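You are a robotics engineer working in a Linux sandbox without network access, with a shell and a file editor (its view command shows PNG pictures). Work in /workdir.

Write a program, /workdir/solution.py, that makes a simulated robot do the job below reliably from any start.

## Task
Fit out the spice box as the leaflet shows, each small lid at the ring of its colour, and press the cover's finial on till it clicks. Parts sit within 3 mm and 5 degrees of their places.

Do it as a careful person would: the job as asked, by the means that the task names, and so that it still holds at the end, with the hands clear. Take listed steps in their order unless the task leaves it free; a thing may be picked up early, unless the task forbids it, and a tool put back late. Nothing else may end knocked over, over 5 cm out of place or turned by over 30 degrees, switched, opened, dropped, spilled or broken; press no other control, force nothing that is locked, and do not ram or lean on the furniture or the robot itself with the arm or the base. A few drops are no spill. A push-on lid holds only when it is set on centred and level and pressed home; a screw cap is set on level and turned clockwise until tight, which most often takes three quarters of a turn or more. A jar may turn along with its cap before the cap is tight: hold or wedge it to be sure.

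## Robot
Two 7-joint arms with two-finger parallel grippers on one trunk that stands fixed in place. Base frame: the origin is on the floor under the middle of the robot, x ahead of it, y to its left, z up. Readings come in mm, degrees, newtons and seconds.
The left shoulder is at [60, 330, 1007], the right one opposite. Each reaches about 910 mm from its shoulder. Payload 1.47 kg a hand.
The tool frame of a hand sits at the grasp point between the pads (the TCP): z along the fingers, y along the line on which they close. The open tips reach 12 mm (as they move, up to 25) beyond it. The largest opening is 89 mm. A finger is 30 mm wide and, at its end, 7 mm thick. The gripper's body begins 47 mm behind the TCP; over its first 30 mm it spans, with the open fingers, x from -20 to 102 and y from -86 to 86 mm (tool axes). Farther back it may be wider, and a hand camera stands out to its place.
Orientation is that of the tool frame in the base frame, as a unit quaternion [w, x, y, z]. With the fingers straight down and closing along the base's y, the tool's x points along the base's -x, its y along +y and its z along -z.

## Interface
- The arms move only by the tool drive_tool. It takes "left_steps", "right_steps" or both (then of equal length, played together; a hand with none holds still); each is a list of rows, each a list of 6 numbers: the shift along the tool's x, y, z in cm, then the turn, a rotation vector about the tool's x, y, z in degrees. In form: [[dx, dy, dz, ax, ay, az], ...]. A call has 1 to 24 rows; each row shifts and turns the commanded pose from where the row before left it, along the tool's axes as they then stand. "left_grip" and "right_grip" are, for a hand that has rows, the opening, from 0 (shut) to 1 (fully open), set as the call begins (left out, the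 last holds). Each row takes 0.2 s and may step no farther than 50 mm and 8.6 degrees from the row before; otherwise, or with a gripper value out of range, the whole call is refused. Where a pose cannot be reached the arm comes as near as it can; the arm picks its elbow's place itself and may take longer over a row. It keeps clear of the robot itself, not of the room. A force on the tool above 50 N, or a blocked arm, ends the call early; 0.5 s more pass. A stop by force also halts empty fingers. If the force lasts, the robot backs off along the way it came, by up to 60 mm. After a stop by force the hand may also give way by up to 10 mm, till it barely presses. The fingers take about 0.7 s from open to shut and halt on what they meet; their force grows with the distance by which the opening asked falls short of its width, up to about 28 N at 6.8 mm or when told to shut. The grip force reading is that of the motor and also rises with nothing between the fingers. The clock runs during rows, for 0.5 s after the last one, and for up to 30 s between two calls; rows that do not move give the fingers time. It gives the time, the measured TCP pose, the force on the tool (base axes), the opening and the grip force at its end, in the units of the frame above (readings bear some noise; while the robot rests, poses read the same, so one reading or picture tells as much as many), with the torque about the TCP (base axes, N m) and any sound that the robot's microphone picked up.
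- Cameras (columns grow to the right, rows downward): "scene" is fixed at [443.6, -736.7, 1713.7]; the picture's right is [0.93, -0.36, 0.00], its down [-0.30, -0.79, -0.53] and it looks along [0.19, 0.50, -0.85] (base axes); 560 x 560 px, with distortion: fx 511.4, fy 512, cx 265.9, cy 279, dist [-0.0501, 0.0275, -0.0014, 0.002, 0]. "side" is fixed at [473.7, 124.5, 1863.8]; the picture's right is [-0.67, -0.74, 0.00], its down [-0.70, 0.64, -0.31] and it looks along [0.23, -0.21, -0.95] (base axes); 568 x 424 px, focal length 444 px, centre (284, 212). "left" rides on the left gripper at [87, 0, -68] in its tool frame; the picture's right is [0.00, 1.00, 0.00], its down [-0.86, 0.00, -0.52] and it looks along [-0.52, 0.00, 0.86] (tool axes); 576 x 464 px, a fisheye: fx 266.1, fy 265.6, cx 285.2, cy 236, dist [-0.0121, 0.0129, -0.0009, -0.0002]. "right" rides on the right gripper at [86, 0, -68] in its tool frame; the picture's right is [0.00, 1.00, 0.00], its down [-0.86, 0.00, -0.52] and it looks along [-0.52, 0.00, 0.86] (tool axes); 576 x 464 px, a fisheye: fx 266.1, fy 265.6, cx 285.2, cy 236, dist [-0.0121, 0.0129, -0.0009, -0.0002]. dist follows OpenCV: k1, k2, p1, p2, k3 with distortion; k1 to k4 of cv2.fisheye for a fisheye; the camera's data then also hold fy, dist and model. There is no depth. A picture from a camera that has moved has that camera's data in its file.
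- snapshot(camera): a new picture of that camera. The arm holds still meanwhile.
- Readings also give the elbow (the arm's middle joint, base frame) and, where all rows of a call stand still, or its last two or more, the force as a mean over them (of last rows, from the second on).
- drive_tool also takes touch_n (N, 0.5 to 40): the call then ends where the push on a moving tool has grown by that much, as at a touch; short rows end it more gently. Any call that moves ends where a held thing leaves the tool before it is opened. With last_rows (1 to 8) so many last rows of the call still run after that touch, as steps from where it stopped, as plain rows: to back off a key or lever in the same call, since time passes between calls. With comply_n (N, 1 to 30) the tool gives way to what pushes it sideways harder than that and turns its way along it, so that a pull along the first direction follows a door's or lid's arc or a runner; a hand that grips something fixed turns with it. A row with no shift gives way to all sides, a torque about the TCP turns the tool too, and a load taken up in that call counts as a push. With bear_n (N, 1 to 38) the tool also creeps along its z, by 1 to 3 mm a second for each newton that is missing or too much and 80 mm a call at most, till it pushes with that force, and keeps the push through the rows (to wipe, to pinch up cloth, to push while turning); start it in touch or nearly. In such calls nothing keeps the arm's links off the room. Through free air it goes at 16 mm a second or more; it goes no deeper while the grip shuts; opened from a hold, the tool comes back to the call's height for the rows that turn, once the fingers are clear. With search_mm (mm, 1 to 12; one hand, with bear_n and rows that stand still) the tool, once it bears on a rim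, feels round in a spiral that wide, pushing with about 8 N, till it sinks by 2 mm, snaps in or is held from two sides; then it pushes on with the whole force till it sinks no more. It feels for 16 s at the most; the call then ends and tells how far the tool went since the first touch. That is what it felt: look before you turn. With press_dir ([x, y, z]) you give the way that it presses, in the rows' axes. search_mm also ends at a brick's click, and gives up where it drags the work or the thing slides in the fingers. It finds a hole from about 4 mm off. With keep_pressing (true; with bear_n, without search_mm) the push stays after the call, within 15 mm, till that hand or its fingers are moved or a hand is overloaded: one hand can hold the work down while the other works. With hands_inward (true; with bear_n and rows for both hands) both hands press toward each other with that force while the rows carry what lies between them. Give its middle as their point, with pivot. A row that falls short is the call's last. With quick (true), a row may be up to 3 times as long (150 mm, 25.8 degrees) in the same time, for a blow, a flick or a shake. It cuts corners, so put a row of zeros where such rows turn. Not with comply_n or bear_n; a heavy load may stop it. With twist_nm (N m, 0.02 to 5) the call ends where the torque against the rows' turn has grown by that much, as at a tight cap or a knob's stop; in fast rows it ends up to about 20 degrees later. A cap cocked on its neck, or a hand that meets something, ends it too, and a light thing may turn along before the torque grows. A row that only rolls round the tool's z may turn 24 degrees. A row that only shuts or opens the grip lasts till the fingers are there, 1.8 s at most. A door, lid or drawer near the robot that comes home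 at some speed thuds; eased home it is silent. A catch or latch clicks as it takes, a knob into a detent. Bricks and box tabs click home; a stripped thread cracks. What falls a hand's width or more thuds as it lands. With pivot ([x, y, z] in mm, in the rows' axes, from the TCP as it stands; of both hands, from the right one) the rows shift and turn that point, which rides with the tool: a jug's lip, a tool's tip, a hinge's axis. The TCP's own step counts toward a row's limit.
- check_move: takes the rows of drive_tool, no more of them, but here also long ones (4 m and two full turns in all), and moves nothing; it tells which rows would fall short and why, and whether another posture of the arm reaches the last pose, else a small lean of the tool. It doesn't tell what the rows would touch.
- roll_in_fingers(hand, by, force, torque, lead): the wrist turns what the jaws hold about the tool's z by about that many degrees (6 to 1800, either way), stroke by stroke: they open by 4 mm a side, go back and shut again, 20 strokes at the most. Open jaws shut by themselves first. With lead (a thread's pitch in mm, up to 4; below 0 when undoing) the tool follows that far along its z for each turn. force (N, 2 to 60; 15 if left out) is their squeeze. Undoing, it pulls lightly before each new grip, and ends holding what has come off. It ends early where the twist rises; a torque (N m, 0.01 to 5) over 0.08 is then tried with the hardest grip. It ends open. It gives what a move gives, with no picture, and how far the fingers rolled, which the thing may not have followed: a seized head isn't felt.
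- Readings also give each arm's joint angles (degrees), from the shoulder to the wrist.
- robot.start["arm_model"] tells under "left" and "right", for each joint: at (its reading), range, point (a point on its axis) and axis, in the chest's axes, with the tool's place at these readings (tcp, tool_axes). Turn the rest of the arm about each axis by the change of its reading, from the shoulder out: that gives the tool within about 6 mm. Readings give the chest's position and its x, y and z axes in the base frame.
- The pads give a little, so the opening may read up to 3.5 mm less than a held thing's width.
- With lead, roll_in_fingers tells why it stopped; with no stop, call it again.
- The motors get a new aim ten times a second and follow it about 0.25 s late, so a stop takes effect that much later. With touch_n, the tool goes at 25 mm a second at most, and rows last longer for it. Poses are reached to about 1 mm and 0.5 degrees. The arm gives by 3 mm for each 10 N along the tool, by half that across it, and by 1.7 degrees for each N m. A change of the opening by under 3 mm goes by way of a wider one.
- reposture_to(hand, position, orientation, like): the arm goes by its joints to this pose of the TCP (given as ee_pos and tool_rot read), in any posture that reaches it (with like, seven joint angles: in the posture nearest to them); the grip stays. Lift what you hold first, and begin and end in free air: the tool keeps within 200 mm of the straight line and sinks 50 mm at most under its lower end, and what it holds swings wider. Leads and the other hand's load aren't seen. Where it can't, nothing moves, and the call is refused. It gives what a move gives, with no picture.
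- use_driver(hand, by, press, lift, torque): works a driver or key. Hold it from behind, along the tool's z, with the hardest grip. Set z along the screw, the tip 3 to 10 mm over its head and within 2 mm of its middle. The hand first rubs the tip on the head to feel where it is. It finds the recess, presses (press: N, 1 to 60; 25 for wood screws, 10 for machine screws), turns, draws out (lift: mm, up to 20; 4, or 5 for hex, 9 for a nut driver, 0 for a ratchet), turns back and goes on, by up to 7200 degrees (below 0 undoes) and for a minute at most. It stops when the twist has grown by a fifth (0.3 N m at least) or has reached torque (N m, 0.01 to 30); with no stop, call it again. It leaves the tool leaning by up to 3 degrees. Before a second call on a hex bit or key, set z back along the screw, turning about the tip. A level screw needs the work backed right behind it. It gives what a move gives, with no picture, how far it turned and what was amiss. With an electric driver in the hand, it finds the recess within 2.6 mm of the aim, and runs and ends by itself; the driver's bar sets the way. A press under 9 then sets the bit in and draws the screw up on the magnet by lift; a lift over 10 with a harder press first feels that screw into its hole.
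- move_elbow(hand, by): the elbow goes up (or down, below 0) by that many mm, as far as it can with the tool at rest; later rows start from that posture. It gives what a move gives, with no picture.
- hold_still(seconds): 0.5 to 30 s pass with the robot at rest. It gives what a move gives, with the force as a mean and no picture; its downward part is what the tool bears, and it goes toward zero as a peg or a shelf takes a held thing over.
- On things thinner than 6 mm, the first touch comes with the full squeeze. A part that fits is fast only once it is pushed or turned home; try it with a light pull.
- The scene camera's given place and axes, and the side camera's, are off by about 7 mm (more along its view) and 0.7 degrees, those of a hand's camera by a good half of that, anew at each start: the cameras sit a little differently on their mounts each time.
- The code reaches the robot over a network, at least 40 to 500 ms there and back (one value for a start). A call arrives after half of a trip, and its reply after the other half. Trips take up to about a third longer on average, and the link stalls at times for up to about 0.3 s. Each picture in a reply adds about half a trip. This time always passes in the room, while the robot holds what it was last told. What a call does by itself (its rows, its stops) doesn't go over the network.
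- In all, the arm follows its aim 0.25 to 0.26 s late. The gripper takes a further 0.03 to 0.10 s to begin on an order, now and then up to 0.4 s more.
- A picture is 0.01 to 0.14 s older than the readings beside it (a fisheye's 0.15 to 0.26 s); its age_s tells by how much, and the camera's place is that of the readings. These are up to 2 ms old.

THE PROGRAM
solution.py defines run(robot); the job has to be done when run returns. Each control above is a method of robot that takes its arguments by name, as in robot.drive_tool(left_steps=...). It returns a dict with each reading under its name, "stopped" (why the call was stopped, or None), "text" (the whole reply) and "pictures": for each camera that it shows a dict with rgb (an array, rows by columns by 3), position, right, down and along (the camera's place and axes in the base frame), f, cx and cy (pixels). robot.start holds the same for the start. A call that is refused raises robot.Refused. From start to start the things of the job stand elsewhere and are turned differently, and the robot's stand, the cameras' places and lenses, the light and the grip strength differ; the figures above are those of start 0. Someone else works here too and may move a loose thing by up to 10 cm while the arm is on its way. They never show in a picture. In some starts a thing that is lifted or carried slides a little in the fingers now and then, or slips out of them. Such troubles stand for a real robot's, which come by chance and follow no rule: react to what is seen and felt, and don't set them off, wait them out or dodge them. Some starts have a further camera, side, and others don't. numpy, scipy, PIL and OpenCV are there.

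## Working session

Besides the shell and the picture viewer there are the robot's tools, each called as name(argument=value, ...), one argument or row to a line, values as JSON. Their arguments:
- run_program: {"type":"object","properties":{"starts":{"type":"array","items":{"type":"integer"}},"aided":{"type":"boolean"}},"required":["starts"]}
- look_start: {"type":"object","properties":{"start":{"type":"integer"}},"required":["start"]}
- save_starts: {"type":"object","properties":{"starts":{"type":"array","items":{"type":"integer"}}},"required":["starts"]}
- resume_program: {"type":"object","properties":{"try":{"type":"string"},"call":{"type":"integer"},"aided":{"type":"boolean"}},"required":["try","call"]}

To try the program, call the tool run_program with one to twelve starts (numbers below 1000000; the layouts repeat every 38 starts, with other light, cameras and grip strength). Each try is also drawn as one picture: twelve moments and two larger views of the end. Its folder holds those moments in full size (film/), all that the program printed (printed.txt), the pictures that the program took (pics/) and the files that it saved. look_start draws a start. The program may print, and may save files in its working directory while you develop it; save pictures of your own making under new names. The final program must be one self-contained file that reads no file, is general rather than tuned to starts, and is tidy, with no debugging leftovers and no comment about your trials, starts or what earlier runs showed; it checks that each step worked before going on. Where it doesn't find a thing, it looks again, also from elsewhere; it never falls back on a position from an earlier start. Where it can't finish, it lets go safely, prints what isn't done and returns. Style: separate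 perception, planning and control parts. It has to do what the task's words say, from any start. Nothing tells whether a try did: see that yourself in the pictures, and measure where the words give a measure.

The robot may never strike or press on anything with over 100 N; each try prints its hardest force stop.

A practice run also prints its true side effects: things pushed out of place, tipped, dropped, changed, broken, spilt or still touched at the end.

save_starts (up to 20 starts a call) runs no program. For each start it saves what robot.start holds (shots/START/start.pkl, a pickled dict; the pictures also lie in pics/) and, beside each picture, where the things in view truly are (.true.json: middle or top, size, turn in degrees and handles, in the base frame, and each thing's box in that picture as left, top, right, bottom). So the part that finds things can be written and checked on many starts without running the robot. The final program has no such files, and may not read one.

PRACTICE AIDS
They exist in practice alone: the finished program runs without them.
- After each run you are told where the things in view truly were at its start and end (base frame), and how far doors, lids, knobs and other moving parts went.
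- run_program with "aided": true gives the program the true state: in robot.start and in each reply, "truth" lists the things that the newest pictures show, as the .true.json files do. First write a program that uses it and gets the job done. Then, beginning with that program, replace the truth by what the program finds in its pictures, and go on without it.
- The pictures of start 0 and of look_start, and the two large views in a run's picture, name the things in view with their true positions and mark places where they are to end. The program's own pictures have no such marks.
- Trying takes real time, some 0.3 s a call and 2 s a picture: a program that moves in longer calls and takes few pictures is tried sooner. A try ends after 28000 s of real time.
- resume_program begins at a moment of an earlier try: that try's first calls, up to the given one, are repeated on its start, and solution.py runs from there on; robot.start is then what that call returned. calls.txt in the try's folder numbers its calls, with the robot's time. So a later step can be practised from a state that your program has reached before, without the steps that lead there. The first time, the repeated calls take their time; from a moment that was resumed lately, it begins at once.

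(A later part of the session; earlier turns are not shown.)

```bash
cd /workdir && ls && wc -l src/*.py && cat src/e_job.py
```

```text
acc.py
build.py
cal0.py
cal1.py
chk.py
crop.py
dev
ed.py
ev.sh
final_a.py
final_b.py
final_c.py
kin.py
land.py
lg.sh
m1.py
m2.py
m3.py
m4.py
m5.py
m6.py
meas.py
mont.py
off.py
pics
plain.py
runs
shots
solution.py
src
src_v1
src_v2
src_v3
src_v4
src_v5
start0
stray.py
t1.py
t10.py
t11.py
t12.py
t13.py
t14.py
t15.py
t16.py
t17.py
t18.py
t19.py
t2.py
t20.py
t21.py
t22.py
t23.py
t24.py
t25.py
t26.py
t27.py
t28.py
t29.py
t3.py
t30.py
t31.py
t32.py
t33.py
t34.py
t35.py
t4.py
t5.py
t6.py
t7.py
t8.py
t9.py
tr.sh
v
vis0.py
   175 src/a_head.py
   435 src/b_perception.py
   217 src/b_strays.py
   328 src/c_planning.py
   160 src/d_control.py
   659 src/e_job.py
  1974 total


# ======================================================================================
# The job
# ======================================================================================

PARKING = {"left": Pose(np.array([430.0, 520.0, 1020.0]), hand_axes(20, 35)),
           "right": Pose(np.array([470.0, -480.0, 1020.0]), hand_axes(-15, 35))}
# Height, way back, way aside, swing and tilt of the views that a camera is calibrated by.
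CALIBRATION_VIEWS = ((200, 30, 0, 0, 30), (200, 50, -70, 40, 35), (200, 70, 70, 15, 48),
                     (260, 110, 0, 0, 42), (200, 70, -70, -15, 48), (200, 50, 70, -40, 35))
# Way back, way aside, swing and tilt of the views from round a place.
ROUND_VIEWS = ((10, 0, 0, 35), (50, -95, 0, 38), (50, 95, 0, 38), (125, 0, 0, 44))
SURVEY_STOPS = (250, 100, -50, -200, -380, -560)
SEARCH_HALF = 120.0                                    # half the width of a block that is searched for fallen parts
SEARCH_PLACES = [np.array([x, y, 0.0]) for x in (640, 850) for y in (-580, -370, -160, 50, 260)]
POSSIBLE, LIKELY, CERTAIN = 0.33, 0.41, 0.55           # merits of a fallen part's pose
CLUTTER = 0.08                                         # the merit that the box's own edges lend to any pose
NUDGES = ((0, 0), (0, 0), (1.2, 0), (-1.2, 0), (0, 1.2), (0, -1.2))
LINER_LIFT = 65.0
TRIES = 6

# A part in the fingers, its underside's middle in the tool frame, and the hand's lean.
Hold = namedtuple("Hold", "part offset tilt")


class Job:
    def __init__(self, robot):
        readings = dict(robot.start)
        self.left, self.right = (Arm(robot, side, readings) for side in ("left", "right"))
        self.scene = Scene()
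        self.level = self.scene.level
        self.hold = None
        self.put_back = None                           # puts down what the fingers hold
        self.stocked = None                            # the kind of part whose places are up to date
        self.lost = None                               # where a part last got out of hand
        self.failed = []                               # the pinches that missed a fallen part

    # ---- getting about and looking

    def make_room(self, arm):
        other = self.left if arm is self.right else self.right
        if apart(other.pose.place, PARKING[other.side].place) > 30:
            self.park(other)

    def travel(self, arm, goal, opening=None, height=112.0):
        self.make_room(arm)
        arm.travel(goal, self.scene.bench + height + COVER.seat * self.scene.covered, opening)

    def park(self, arm):
        arm.travel(PARKING[arm.side], self.scene.bench + 180, FULL_OPENING)

    def look_from(self, arm, eye, swing=0.0, tilt=35.0):
        self.travel(arm, viewing_pose(arm.shoulder, arm.mount.place, eye, swing, tilt), FULL_OPENING)
        return arm.look()

    def look_at(self, arm, place, height=200.0, back=40.0, aside=0.0, swing=0.0, tilt=35.0):
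        ahead = azimuth_of(place - arm.shoulder) + swing
        eye = self.level(place, height) - back * heading(ahead) + aside * heading(ahead + 90)
        return self.look_from(arm, eye, swing, tilt)

    def look_round(self, place, height, arm=None):
        """Views of a place from several sides, with the fingers above that height."""
        arm = arm or (self.left if place[1] > 60 else self.right)
        return [self.look_at(arm, place, height + 135, *stance) for stance in ROUND_VIEWS]

    def get_ready(self):
        for arm in (self.left, self.right):
            arm.reaches(Pose(PARKING[arm.side].place, arm.pose.axes))
            arm.turn_over(PARKING[arm.side])

    def calibrate(self, arm, liner):
        """Corrects the arm's camera by views of the liner; returns where that truly is."""
        views = [self.look_at(arm, liner.middle, *stance) for stance in CALIBRATION_VIEWS]
        correction, liner, miss = calibrate(views, [find_liner(view, liner.middle, 130) for view in views])
        trace("calibrated", arm.side, correction, liner, miss)  #dbg
        if miss > 1.2:
            raise Trouble("the views of the liner don't agree")
        arm.mount.correction = correction
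        return liner

    def search_liner(self, arm, places):
        for place in places:
            view = self.look_at(arm, self.level(place, 0), 260, 50)
            liner = find_liner(view, self.level(place, LINER_HEIGHT + 8), 170)
            trace("liner", liner)  #dbg
            if liner.score > 0.55:
                return liner, view
        raise Trouble("the liner is not to be seen")

    def search_box(self):
        """The box's rim and the direction of its key."""
        arm = self.left
        for place in ((780, -150), (720, -270), (720, -20)):
            view = self.look_at(arm, self.level(place, 0), 260, 40)
            box = find_circle(view, self.level(place, BOX_HEIGHT), BOX_RIM, 160)
            trace("box", box)  #dbg
            for back, swing in ((45, -15), (15, 0), (60, 15)) if box.score > 0.3 else ():
                view = self.look_at(arm, box.middle, 200, back, 0, swing, 36)
                box = find_circle(view, box.middle, BOX_RIM, 15)
                key = find_key(view, box.middle)
                trace("box", box, key)  #dbg
                if box.score > 0.4 and key is not None:
                    return box.middle, key
        raise Trouble("the box or its key is not to be seen")

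    def follow_box(self, view, reaches=(8, 130)):
        """Brings the place of the box with the liner in it up to date."""
        scene = self.scene
        for reach in reaches:
            liner = follow_liner(view, scene.liner, scene.fitted, reach)
            if liner:
                scene.liner, scene.box = liner, self.level(liner.middle, BOX_HEIGHT)
                return
        raise Trouble("the box is not where it was")

    def inspect(self):
        """Brings what the holes hold up to date; a lid that lies askew doesn't count."""
        scene = self.scene
        self.follow_box(self.look_at(self.right, scene.box, 240, 20))
        views, lidded = self.look_round(scene.box, 95), []
        for hole in range(8):
            content, merit, lead = hole_content(views, scene.liner, hole)
            scene.clarity[hole] = merit if lead > 0.05 else -1.0
            if scene.clarity[hole] > 0:
                scene.fitted[hole] = content
                lidded += [hole] * (content is LID)
        for hole in lids_askew(views, scene.liner, lidded):
            scene.fitted[hole], scene.clarity[hole] = CUP, -1.0

    def survey(self, rows=(560,)):
        """Finds the parts that stand on the bench; returns those that stand where none did before."""
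        scene, before = self.scene, self.scene.parts
        views = [self.look_from(self.right, self.level((x, y), 265)) for x in rows for y in SURVEY_STOPS]
        scene.parts = find_parts(views, scene.bench, scene.box)
        return [part for part in scene.parts if all(apart(part.place, old.place) > 8 for old in before)]

    # ---- finding parts that have fallen, and standing them up

    def strays_in(self, kind, low, high, height):
        """The likeliest poses of a fallen part with its middle in a block; a cover is known by its boss."""
        scene = self.scene
        missed = [Obstacle(self.level(place, 200), 15.0) for place, _ in self.failed
                  if sum(apart(place, other) < 10 for other, _ in self.failed) > 2]
        views = self.look_round((low + high) / 2, height)
        shape = BOSS if kind is COVER else kind
        strays = find_strays(views, shape, scene.missing_colours(), low, high, scene.taken(kind) + missed)
        strays = (stray._replace(merit=stray.merit - CLUTTER * (apart(stray.middle, scene.box) < BOX_RADIUS))
                  for stray in strays if scene.bears(stray))
        return sorted(strays, key=lambda stray: -stray.merit)

    def examine(self, kind, middle):
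        """The pose of a part that seems to have its middle at this place, from close by; or None."""
        height = max(self.scene.top_near(middle), middle[2] - self.scene.bench + 30, 65)
        strays = self.strays_in(kind, self.level(middle - 15, 0), middle + 15, height)
        if not strays or strays[0].merit < LIKELY:
            return None
        stray = strays[0]
        return stray._replace(kind=kind, middle=stray.middle - (kind.height - stray.kind.height) / 2 * stray.up)

    def search_stray(self, kind, places):
        """The likeliest fallen part round these places, or None; one that is beyond doubt ends the search."""
        found = []
        for place in places:
            height = self.scene.top_near(place) + (75 if kind is COVER else 45)
            low, high = self.level(place - SEARCH_HALF, 0), self.level(place + SEARCH_HALF, height - 15)
            for rough in self.strays_in(kind, low, high, height)[:3]:
                stray = self.examine(kind, rough.middle) if rough.merit > POSSIBLE else None
                if stray and stray.merit > CERTAIN:
                    return stray
                found += [stray] if stray else []
        return max(found, key=lambda stray: stray.merit, default=None)

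    def next_stray(self, kind):
        """Surveys the bench; returns a part of this kind that has to be stood up, if there is one."""
        scene = self.scene
        new = [part for part in self.survey() if part.kind is kind]
        for part in new if self.lost is not None else ():
            scene.parts.remove(part)
            stray = self.examine(kind, part.place + (kind.height - 10 if kind is COVER else kind.height / 2) * UP)
            if stray and (lean_of(stray.pose) > 10 or stray.pose.place[2] > scene.bench + 4
                          or is_hemmed_in(self.right.shoulder, kind, stray.pose.place, scene.obstacles())):
                return stray
            part.place = self.level(stray.middle, 0) if stray else part.place
            scene.parts.append(part)
        if not scene.is_short_of(kind):
            return None
        stray = self.search_stray(kind, [place for place in (self.lost, scene.box) if place is not None])
        if stray is None:
            self.survey((560, 720))
        return stray or self.search_stray(kind, SEARCH_PLACES if scene.is_short_of(kind) else ())

    def stand_up(self, stray):
        """Pinches a fallen part across its axis, turns it as near upright as the hand can and sets it on the bench."""
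        scene, kind = self.scene, stray.kind
        obstacles = scene.obstacles() + [Obstacle(self.level(stray.middle, 0), np.inf)]
        failed = [pose for _, pose in self.failed]
        choices = [(arm, stray_pinch(arm.shoulder, stray, obstacles, failed)) for arm in (self.right, self.left)]
        arm, pinch = min(choices, key=lambda choice: choice[1].cost)
        if pinch.pose is None:
            raise Trouble(f"the fallen {kind.name} is out of reach")
        spot = self.spot_for(kind, (630, stray.middle[1]), (arm,), room=15,
                             suits=lambda spot: setting_pose(arm.shoulder, stray, pinch, spot, obstacles[:-1]))
        setting, opening = setting_pose(arm.shoulder, stray, pinch, spot, obstacles[:-1]), pinch.width + 16
        trace("stand up", kind.name, stray.middle, lean_of(stray.pose), azimuth_of(stray.up), stray.merit, arm.side, "cost", pinch.cost, "w", pinch.width, "z", pinch.pose.axes[:, 2], "x", pinch.pose.axes[:, 0], "spot", spot, "z", setting.axes[:, 2], "x", setting.axes[:, 0], "left", lean_of(composed(setting, seen_from(pinch.pose, stray.pose))))  #dbg
        self.lost, self.put_back = stray.middle, None
        self.failed.append((stray.middle, pinch.pose))
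        self.make_room(arm)
        top = max(stray.middle[2], scene.bench + scene.top_near(stray.middle))
        arm.swing_to(withdrawn(pinch.pose, 50), top + 70, opening)
        arm.lower(pinch.pose, 4)
        if not arm.pinch(pinch.width):
            arm.release(opening)
            arm.reaches(withdrawn(arm.pose, 40), pace=10)
            raise Trouble(f"the fingers missed the fallen {kind.name}")
        self.failed.pop()
        lowest = stray.middle[2] - depth_below(kind, stray.up)
        top = max(height_over(stray.middle, spot, 100 + kind.radius, obstacles), lowest)
        arm.move(raised(arm.pose, 25), pace=8)
        arm.travel(raised(setting, 25), top + 15 + max(hang(arm.pose, setting), 35 + kind.height))
        arm.lower(raised(setting, -15), 3)
        arm.release(opening + 4)
        arm.move(withdrawn(arm.pose, 40), pace=15)
        self.lost = spot
        arm.swing_to(viewing_pose(arm.shoulder, arm.mount.place, self.level(spot, 265)), scene.bench + 150)

    def take_stock(self, kind):
        """Brings the places of the parts up to date, and stands up those of a kind that have fallen."""
        if self.stocked is kind:
            return
        for _ in range(TRIES):
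            if kind in CONTENTS:
                self.inspect()
            stray = self.next_stray(kind)
            if stray is None:
                break
            self.stand_up(stray)
        self.stocked, self.lost = kind, None

    def find(self, kind):
        """The loose part of a kind that is nearest to the box."""
        self.take_stock(kind)
        if not self.scene.loose(kind):
            raise Trouble(f"no loose {kind.name} is to be seen")
        return min(self.scene.loose(kind), key=lambda part: apart(part.place, self.scene.box))

    # ---- handling a round part

    def pick(self, arm, part, goal):
        """Looks at the part from close by and pinches it so that the hand also reaches the goal with it."""
        kind, scene = part.kind, self.scene
        tilt = best_tilt(arm.shoulder, kind, [place + kind.pinch * UP for place in (part.place, goal)])
        if tilt is None:
            raise Trouble(f"the {kind.name} or its place is out of reach")
        corner = part.place + kind.pinch * UP
        pose = best_pinch(arm.shoulder, corner, tilt, kind.width, kind.opening, scene.obstacles(part))
        over = max(kind.height + 25, 53) - kind.pinch
        self.travel(arm, backed(raised(pose, over), 40), kind.opening)
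        found = find_circle(arm.look(), part.place + kind.mark_height * UP, kind.mark, 15)
        trace("pick", kind.name, found, found.middle - part.place, tilt, azimuth_of(pose.axes[:, 2]))  #dbg
        scene.parts.remove(part)
< truncated lines 345-435 >
...ening=kind.width + 7)
        view = arm.look()
        content, merit, lead = hole_content([view], scene.liner, hole)
        trace("LAND", kind.name, hole, "held", _h.score, (_h.middle - _g) @ _A, (_f.middle - _g) @ _A, "arm", _e @ _A, "landed", (circle_at_hole(view, scene.liner, hole, kind).middle - target.middle) @ _A, "pick", self._pick)  #dbg
        if content is kind and merit > 0.15 and lead > 0.1:
            scene.fitted[hole] = kind
        else:
            self.inspect()
        if scene.fitted[hole] is not kind:
            raise Trouble(f"the {kind.name} at the {COLOURS[hole]} ring is not seated")
        self.lost = None

    # ---- trying again

    def make_safe(self, trouble):
        """Puts down what a hand still holds and lifts the hands clear."""
        self.stocked = None
        if isinstance(trouble, Slipped):
            self.lost = trouble.place
        for arm in (self.left, self.right):
            try:
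                if arm.load:
                    put_back, self.put_back = self.put_back, None
                    (put_back or (lambda: arm.let_go(self.scene.bench)))()
            except Trouble as more:
                self.make_safe(more)
            arm.reaches(Pose(at_height(arm.pose.place, max(arm.pose.place[2], self.scene.bench + 160)), arm.pose.axes))

    def persist(self, step, *arguments):
        for tries_left in reversed(range(TRIES)):
            try:
                return step(*arguments)
            except Trouble as trouble:
                trace("TROUBLE", step.__name__, trouble, getattr(trouble, "place", ""), self.left.readings["clock"])  #dbg
                self.make_safe(trouble)
                if not tries_left:
                    raise
                print(f"Trying again: {trouble}.")

    # ---- the steps of the leaflet

    def fit_liner(self):
        self.persist(self.get_ready)
        home = self.persist(self.measure_bench)
        self.persist(self.seat_liner, home)
        self.persist(self.measure_box)
        self.lost = None

    def measure_bench(self):
        liner, _ = self.search_liner(self.left, LINER_PLACES)
        liner = self.calibrate(self.left, liner)
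        self.scene.bench = liner.middle[2] - LINER_HEIGHT
        return liner.pose

    def measure_box(self):
        scene = self.scene
        liner, _ = self.search_liner(self.right, [scene.box] + LINER_PLACES[::-1])
        scene.liner = self.calibrate(self.right, liner)
        scene.bench = scene.liner.middle[2] - LINER_TOP
        scene.box = self.level(scene.liner.middle, BOX_HEIGHT)

    def locate_liner(self, near):
        """The liner's full pose, wherever it lies."""
        liner, view = self.search_liner(self.left, [near] + LINER_PLACES)
        rough = liner_pose(view, liner.pose) or liner.pose
        for back, aside in ((50, 0), (30, 50), (30, -50)):
            view = self.look_at(self.left, rough.place, rough.place[2] - self.scene.bench + 180, back, aside)
            pose = liner_pose(view, rough)
            if pose and lean_of(pose) < 2.5 and pose.place[2] < self.scene.bench + LINER_HEIGHT + 2.5:
                return Pose(self.level(pose.place, LINER_HEIGHT), turned(azimuth_of(pose.axes[:, 0]) * UP))
            if pose:
                return pose
        raise Trouble("the liner is not where it was")

    def locate_liner_and_seat(self, near):
        """The liner's pose where it lies and in the box; a box that is out of reach is drawn nearer first."""
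        scene, shoulders = self.scene, (self.left.shoulder, self.right.shoulder)
        for _ in range(3):
            scene.box, key = self.search_box()
            lying, seat = self.locate_liner(near), Pose(self.level(scene.box, LINER_TOP), turned(key * UP))
            if is_workable(*shoulders, lying, seat):
                return lying, seat
            scene.parts = find_parts(self.look_round(scene.box - (110, 0, 0), 110, self.left), scene.bench, scene.box)
            self.draw_box(nearer_seat(*shoulders, lying, seat, scene.obstacles()[:-1]))
        raise Trouble("the box stays out of reach")

    def draw_box(self, spot):
        arm = self.right
        poses = None if spot is None else hook_poses(arm.shoulder, self.scene.box, self.level(spot, BOX_HEIGHT))
        trace("draw box", self.scene.box, spot, poses and lean_of(poses[0]))  #dbg
        if poses is None:
            raise Trouble("the liner or the box is out of reach")
        self.travel(arm, raised(poses[0], 30), 0.0)
        if arm.lower(poses[0], 4) > 3.5 or not arm.reaches(poses[1], pace=5, touch_n=20):
            raise Trouble("the box can't be drawn nearer")
        arm.move(raised(arm.pose, 30), pace=10)

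    def liner_is_seated(self, lying):
        box = find_circle(self.left.look(), self.level(lying.place, BOX_HEIGHT), BOX_RIM, 3)
        trace("liner seated?", box.score, box.middle - lying.place, lying.place[2] - self.scene.bench, lean_of(lying))  #dbg
        return box.score > 0.4 and lying.place[2] < self.scene.bench + LINER_TOP + 3.5 and lean_of(lying) < 2.5

    def seat_liner(self, home):
        arm, scene = self.left, self.scene
        if scene.box is not None:
            lying = self.locate_liner(arm.pose.place)
            if apart(lying.place, scene.box) < 15 and self.liner_is_seated(lying):
                return
            if lying.place[2] > scene.bench + LINER_HEIGHT or apart(lying.place, scene.box) < BOX_RADIUS + LINER_RADIUS:
                self.put_liner_down(self.lift_liner(lying, home, home), home)
        lying, seat = self.locate_liner_and_seat(home.place)
        pinch = self.check_pinch(self.lift_liner(lying, seat, lying), 5)
        arm.travel(raised(composed(seat, pinch), LINER_LIFT - BOX_FLOOR), arm.pose.place[2] - 2)
        if not self.insert_liner(seat, self.check_pinch(pinch, 8)):
            raise Trouble("the liner does not go into the box")
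        arm.release(SPAN_OPENING)
        if not self.liner_is_seated(self.locate_liner(scene.box)):
            raise Trouble("the liner is not seated")

    def lift_liner(self, lying, goal, refuge):
        """Lifts the liner by a pinch that reaches the goal; in case of trouble it is put down at the refuge."""
        arm = self.left
        pinch = liner_pinch(arm.shoulder, lying, goal)
        if pinch is None:
            raise Trouble("the liner or the box is out of reach")
        pose = composed(lying, pinch)
        self.travel(arm, composed(lying, raised(pinch, 22)), SPAN_OPENING, 90)
        gap = arm.lower(pose, 4)
        if gap < 3.5:
            arm.steady(raised(pose, gap))
        if gap >= 3.5 or not arm.pinch(SPAN):
            arm.release(SPAN_OPENING)
            raise Trouble("the fingers missed the liner")
        self.put_back = lambda: self.put_liner_down(pinch, refuge)
        arm.move(raised(arm.pose, LINER_LIFT), pace=10)
        return pinch

    def check_pinch(self, pinch, most_lean):
        """The pinch on the liner as the camera shows it; a liner that droops would catch on the box."""
        arm = self.left
        held = liner_pose(arm.look(), composed(arm.pose, seen_from(pinch, ORIGIN)))
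        if not held or lean_of(held) > most_lean:
            raise Trouble("the liner hangs askew in the fingers")
        return seen_from(held, arm.pose)

    def insert_liner(self, seat, pinch):
        arm = self.left
        for (x, y), turn in zip(NUDGES, (0, 0, 1.2, -1.2, -1.2, 1.2)):
            pose = composed(Pose(seat.place + (x, y, 0), turned(turn * UP) @ seat.axes), pinch)
            arm.move(raised(pose, 32), pace=10)
            arm.steady(raised(pose, 32))
            gap = arm.lower(raised(pose, -2), 4, 3) - 2
            held = liner_pose(arm.look(), raised(seat, gap))
            trace("liner gap", gap, held and (held.place - seat.place, turn_between(seat.axes, held.axes)))  #dbg
            if gap < 8:
                return True
            pinch = seen_from(held, arm.pose) if held else pinch
            arm.move(raised(arm.pose, 32 - gap), pace=10)
        return False

    def put_liner_down(self, pinch, place):
        """Takes the liner to a place on the bench, so high that even a drooping edge clears the box."""
        arm = self.left
        pose = composed(place, pinch)
        arm.travel(raised(pose, 20), pose.place[2] + 2 * LINER_LIFT)
        arm.lower(raised(pose, -3), 4)
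        arm.release(SPAN_OPENING)

    def fill_holes(self, kind):
        for _ in range(2 * len(COLOURS)):
            if not self.scene.lacking(kind):
                return
            self.persist(self.fit_next)
        raise Trouble(f"the {kind.name}s don't stay in their places")

    def fit_next(self):
        """Fits a cup, or once all cups are in, a lid; far holes come first, obscured ones last."""
        scene = self.scene
        self.take_stock(CUP if scene.lacking(CUP) else LID)
        if scene.lacking(CUP):
            parts = dict.fromkeys(scene.lacking(CUP), self.find(CUP))
        else:
            parts = scene.lids_at_hand()
        if parts:
            shoulder = self.right.shoulder
            hole = max(parts, key=lambda hole: (scene.clarity[hole] >= 0, apart(scene.liner.hole(hole), shoulder)))
            self.fit_at_hole(parts[hole], hole)
        elif scene.lacking(LID) and self.stocked is LID:
            raise Trouble(f"the {COLOURS[scene.lacking(LID)[0]]} lid is not to be seen")

    def seat_cover(self):
        arm, scene = self.right, self.scene
        self.take_stock(COVER)
        self.inspect()
        scene.fitted = [kind if clarity > 0 else CUP for kind, clarity in zip(scene.fitted, scene.clarity)]
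        if scene.lacking(LID):
            self.fill_holes(LID)
            raise Trouble("a lid was out of its place")
        view = self.look_at(arm, scene.box, 230, 10)
        self.follow_box(view)
        rim = find_circle(view, scene.box, BOX_RIM, 3)
        trace("rim", rim, scene.liner)  #dbg
        seat = self.level((rim.middle + scene.box) / 2, COVER.seat)
        self.pick(arm, self.find(COVER), seat)
        pose = self.pose_for(arm, seat, [])
        self.carry(arm, raised(pose, LID.seat + LID.height + 12 - COVER.seat))
        self.insert(pose, COVER.lead + 4, 4.0, 2.5)
        arm.release(COVER.opening)
        arm.move(raised(arm.pose, 50))
        self.lost = seat
        if apart(self.locate_boss(), seat) > 4:
            raise Trouble("the cover is not seated")
        scene.covered, self.lost = True, None

    def locate_boss(self):
        """The middle of the boss's top, from two views that agree only if the cover is right down on the box."""
        arm, scene = self.right, self.scene
        view, height = self.look_at(arm, scene.box, 250, 10), COVER.seat + COVER.mark_height
        boss = find_circle(view, self.level(scene.box, height), COVER.mark, 10)
        if boss.score < 0.45:
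            rim = find_circle(view, self.level(scene.box, COVER.seat + 10), (BOX_RADIUS,), 130)
            boss = find_circle(self.look_at(arm, rim.middle, 250, 10), self.level(rim.middle, height), COVER.mark, 15)
        again = find_circle(self.look_at(arm, boss.middle, 240, 100, 0, 0, 42), boss.middle, COVER.mark, 5)
        trace("boss", boss, again.score, again.middle - boss.middle, boss.middle - scene.box)  #dbg
        if min(boss.score, again.score) < 0.45 or apart(boss.middle, again.middle) > 1.8:
            raise Trouble("the cover is not seated")
        return boss.middle

    def fit_finial(self):
        self.right.clicked = False
        self.persist(self.press_finial)

    def press_finial(self):
        arm = self.right
        if not arm.clicked and (self.lost is None or not self.finial_is_on_pin()):
            self.set_finial()
        if not arm.clicked:
            self.press_from_above()
        if not arm.clicked and not self.finial_holds():
            raise Trouble("the finial does not click")
        self.look_at(arm, self.scene.box, 220, 160, 0, 0, 65)  #dbg

    def finial_is_on_pin(self):
        middle = self.level(self.scene.box, FINIAL.seat + FINIAL.height / 2)
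        finial = self.examine(FINIAL, middle)
        return finial is not None and np.linalg.norm(finial.middle - middle - 3 * UP) < 7 and lean_of(finial.pose) < 25

    def set_finial(self):
        """Sets the finial on the cover's pin, presses it and lets go."""
        arm, scene = self.right, self.scene
        scene.box = self.level(self.locate_boss(), BOX_HEIGHT)
        finial, seat = self.find(FINIAL), self.level(scene.box, FINIAL.seat)
        self.bring_near(finial)
        self.pick(arm, finial, seat)
        pose = self.pose_for(arm, seat, [])
        self.carry(arm, backed(raised(pose, 22), 50))
        boss = find_circle(arm.look(), seat, COVER.mark, 8)
        trace("boss", boss)  #dbg
        if boss.score < 0.45:
            raise Trouble("the cover's pin is not where it was")
        self.insert(Pose(boss.middle - pose.axes @ self.hold.offset, pose.axes), FINIAL.lead, 6.0, 6.8)
        arm.press()
        trace("finial gap", arm.pose.place - pose.place, arm.clicked)  #dbg
        arm.release(FINIAL.opening)
        arm.move(raised(arm.pose, 45))
        scene.box, self.lost = self.level(boss.middle, BOX_HEIGHT), seat

    def press_from_above(self):
        """Presses the finial that sits on the pin with the tips of the shut fingers."""
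        arm, top = self.right, self.level(self.scene.box, FINIAL.seat + FINIAL.height)
        pose = pinch_pose(top, azimuth_of(top - arm.shoulder), best_tilt(arm.shoulder, FINIAL, [top]) or 50, 0.0)
        self.travel(arm, raised(pose, 20), 0.0, 150)
        arm.steady(raised(pose, 12))
        if arm.lower(raised(pose, -5), 2, 2) < 2:
            raise Trouble("the finial has left its pin")
        arm.press()
        trace("finial gap from above", arm.pose.place - pose.place, arm.clicked)  #dbg
        arm.move(raised(arm.pose, 45))

    def finial_holds(self):
        """Pulls the finial up a little: it holds if the cover's weight comes with it."""
        arm, finial = self.right, Part(FINIAL, self.level(self.scene.box, FINIAL.seat))
        self.scene.parts.append(finial)
        self.pick(arm, finial, finial.place)
        gripped = arm.pose
        arm.move(raised(gripped, 5), pace=2)
        weight = arm.weigh()
        trace("finial gap pull", weight)  #dbg
        if weight < 2.0:
            return False
        arm.lower(gripped, 5, 2)
        arm.release(FINIAL.opening)
        return True


def run(robot):
    job = Job(robot)
    steps = {"liner": job.fit_liner, "cups": lambda: job.fill_holes(CUP), "lids": lambda: job.fill_holes(LID),
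             "cover": lambda: job.persist(job.seat_cover), "finial": job.fit_finial}
    try:
        for name in list(steps):
            steps[name]()
            del steps[name]
    except Trouble as trouble:
        print(f"Not done: {', '.join(steps)}; {trouble}.")
    for arm in (job.right, job.left):
        with contextlib.suppress(Trouble):
            job.park(arm)
```

```bash
cd /workdir && sed -n 205,345p src/e_job.py
```

```text
        trace("stand up", kind.name, stray.middle, lean_of(stray.pose), azimuth_of(stray.up), stray.merit, arm.side, "cost", pinch.cost, "w", pinch.width, "z", pinch.pose.axes[:, 2], "x", pinch.pose.axes[:, 0], "spot", spot, "z", setting.axes[:, 2], "x", setting.axes[:, 0], "left", lean_of(composed(setting, seen_from(pinch.pose, stray.pose))))  #dbg
        self.lost, self.put_back = stray.middle, None
        self.failed.append((stray.middle, pinch.pose))
        self.make_room(arm)
        top = max(stray.middle[2], scene.bench + scene.top_near(stray.middle))
        arm.swing_to(withdrawn(pinch.pose, 50), top + 70, opening)
        arm.lower(pinch.pose, 4)
        if not arm.pinch(pinch.width):
            arm.release(opening)
            arm.reaches(withdrawn(arm.pose, 40), pace=10)
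            raise Trouble(f"the fingers missed the fallen {kind.name}")
        self.failed.pop()
        lowest = stray.middle[2] - depth_below(kind, stray.up)
        top = max(height_over(stray.middle, spot, 100 + kind.radius, obstacles), lowest)
        arm.move(raised(arm.pose, 25), pace=8)
        arm.travel(raised(setting, 25), top + 15 + max(hang(arm.pose, setting), 35 + kind.height))
        arm.lower(raised(setting, -15), 3)
        arm.release(opening + 4)
        arm.move(withdrawn(arm.pose, 40), pace=15)
        self.lost = spot
        arm.swing_to(viewing_pose(arm.shoulder, arm.mount.place, self.level(spot, 265)), scene.bench + 150)

    def take_stock(self, kind):
        """Brings the places of the parts up to date, and stands up those of a kind that have fallen."""
        if self.stocked is kind:
            return
        for _ in range(TRIES):
            if kind in CONTENTS:
                self.inspect()
            stray = self.next_stray(kind)
            if stray is None:
                break
            self.stand_up(stray)
        self.stocked, self.lost = kind, None

    def find(self, kind):
        """The loose part of a kind that is nearest to the box."""
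        self.take_stock(kind)
        if not self.scene.loose(kind):
            raise Trouble(f"no loose {kind.name} is to be seen")
        return min(self.scene.loose(kind), key=lambda part: apart(part.place, self.scene.box))

    # ---- handling a round part

    def pick(self, arm, part, goal):
        """Looks at the part from close by and pinches it so that the hand also reaches the goal with it."""
        kind, scene = part.kind, self.scene
        tilt = best_tilt(arm.shoulder, kind, [place + kind.pinch * UP for place in (part.place, goal)])
        if tilt is None:
            raise Trouble(f"the {kind.name} or its place is out of reach")
        corner = part.place + kind.pinch * UP
        pose = best_pinch(arm.shoulder, corner, tilt, kind.width, kind.opening, scene.obstacles(part))
        over = max(kind.height + 25, 53) - kind.pinch
        self.travel(arm, backed(raised(pose, over), 40), kind.opening)
        found = find_circle(arm.look(), part.place + kind.mark_height * UP, kind.mark, 15)
        trace("pick", kind.name, found, found.middle - part.place, tilt, azimuth_of(pose.axes[:, 2]))  #dbg
        scene.parts.remove(part)
        self.lost = part.place
        if found.score < 0.45:
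            raise Trouble(f"the {kind.name} is not where it was")
        place = at_height(found.middle, part.place[2])
        pose = Pose(pose.place + place - part.place, pose.axes)
        above = raised(pose, kind.height - kind.pinch + 8)
        if not arm.reaches(above, pace=10, touch_n=6) or arm.lower(pose, 4) > 3.5 or not arm.pinch(kind.width):
            arm.release(kind.opening)
            raise Trouble(f"the fingers missed the {kind.name}")
        self._pick = seen_from(arm.pose, Pose(place, np.eye(3))).place[1]  #dbg
        self.hold = Hold(part, seen_from(arm.pose, Pose(place, np.eye(3))).place * (1, 0, 1), tilt)
        self.put_back = lambda: self.set_down(arm, self.spot_for(kind, place, (arm,)))

    def pose_for(self, arm, seat, obstacles):
        """The tool's pose with the underside of the held part at the seat."""
        kind, offset, tilt = self.hold.part.kind, self.hold.offset, self.hold.tilt
        axes = best_pinch(arm.shoulder, seat + kind.pinch * UP, tilt, kind.width, kind.width + 6, obstacles).axes
        return Pose(seat - axes @ offset, axes)

    def carry(self, arm, goal):
        """Goes to the pose, with the held part a little above all that is in its way."""
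        kind, offset = self.hold.part.kind, self.hold.offset
        ends = [pose.place + pose.axes @ offset for pose in (arm.pose, goal)]
        top = max(height_over(*ends, kind.radius + 25, self.scene.obstacles()), self.scene.bench) + 12
        arm.travel(goal, top - (goal.axes @ offset)[2])

    def set_down(self, arm, spot):
        part = self.hold.part
        pose = self.pose_for(arm, spot, self.scene.obstacles())
        self.carry(arm, raised(pose, 14))
        arm.lower(raised(pose, -4), 3)
        part.place = self.level(arm.pose.place + arm.pose.axes @ self.hold.offset, 0)
        arm.release(part.kind.opening)
        self.scene.parts.append(part)

    def spot_for(self, kind, near, arms, without=None, room=0, suits=lambda spot: True):
        """A free place on the bench that these arms reach with ease."""
        def usable(spot):
            tilts = (best_tilt(arm.shoulder, kind, [spot + kind.pinch * UP]) for arm in arms)
            on_bench = spot[0] > BENCH_EDGE + 25 + kind.radius + room
            return on_bench and all(tilt in (38, 42) for tilt in tilts) and suits(spot)

        spot = free_spot(self.level(near, 0), kind.radius + room, self.scene.obstacles(without), usable)
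        if spot is None:
            raise Trouble(f"there is no room to put the {kind.name} down")
        return spot

    def bring_near(self, part):
        """The left arm sets a part that only it reaches where the right arm reaches it too."""
        if not best_tilt(self.right.shoulder, part.kind, [part.place + part.kind.pinch * UP]):
            spot = self.spot_for(part.kind, part.place, (self.left, self.right), part)
            self.pick(self.left, part, spot)
            self.set_down(self.left, spot)

    def insert(self, pose, lead, beyond, slack):
        """Lowers the held part into its seat; where it lands on an edge, tries a little aside."""
        arm = self.right
        arm.move(Pose(at_height(pose.place, arm.pose.place[2]), pose.axes), raised(pose, lead + 4), pace=CARRYING)
        for nudge in NUDGES:
            goal = Pose(pose.place + at_height(nudge, 0), pose.axes)
            arm.steady(raised(goal, lead + 4))
            gap = arm.lower(raised(goal, -beyond), 5) - beyond
            trace("gap", gap, arm.pose.place - pose.place)  #dbg
            if gap < slack:
                return gap
        raise Trouble(f"the {self.hold.part.kind.name} does not go home")

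    def fit_at_hole(self, part, hole):
        arm, scene, kind = self.right, self.scene, part.kind
        drop = 4.0 if kind is CUP else 0.0              # the fingers stop short of the cups around
        self.bring_near(part)
        self.pick(arm, part, self.level(scene.liner.hole(hole), kind.seat + drop))
        pose = self.pose_for(arm, self.level(scene.liner.hole(hole), kind.seat + drop), scene.obstacles(hole)[:-1])
        over = kind.height + 12 - drop
        self.carry(arm, backed(raised(pose, over), 55))
        view, before = arm.look(), scene.liner
        self.follow_box(view)
        if apart(scene.liner.hole(hole), before.hole(hole)) > 8:
            raise Trouble("the box has been moved")
        target = circle_at_hole(view, scene.liner, hole, scene.fitted[hole], 2.0)
        trace("fit", kind.name, hole, azimuth_of(pose.axes[:, 2]), scene.liner, "target", target.score, target.middle - scene.liner.hole(hole))  #dbg
        _g = arm.pose.place + arm.pose.axes @ self.hold.offset + kind.mark_height * UP; _h = find_circle(view, _g, kind.mark, 3); _A = turned(azimuth_of(pose.axes[:, 2]) * UP); _f = find_circle(view, _g, kind.mark, 3, True)  #dbg
        pose = Pose(self.level(target.middle, kind.seat + drop) - pose.axes @ self.hold.offset, pose.axes)
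        if kind is CUP:
```

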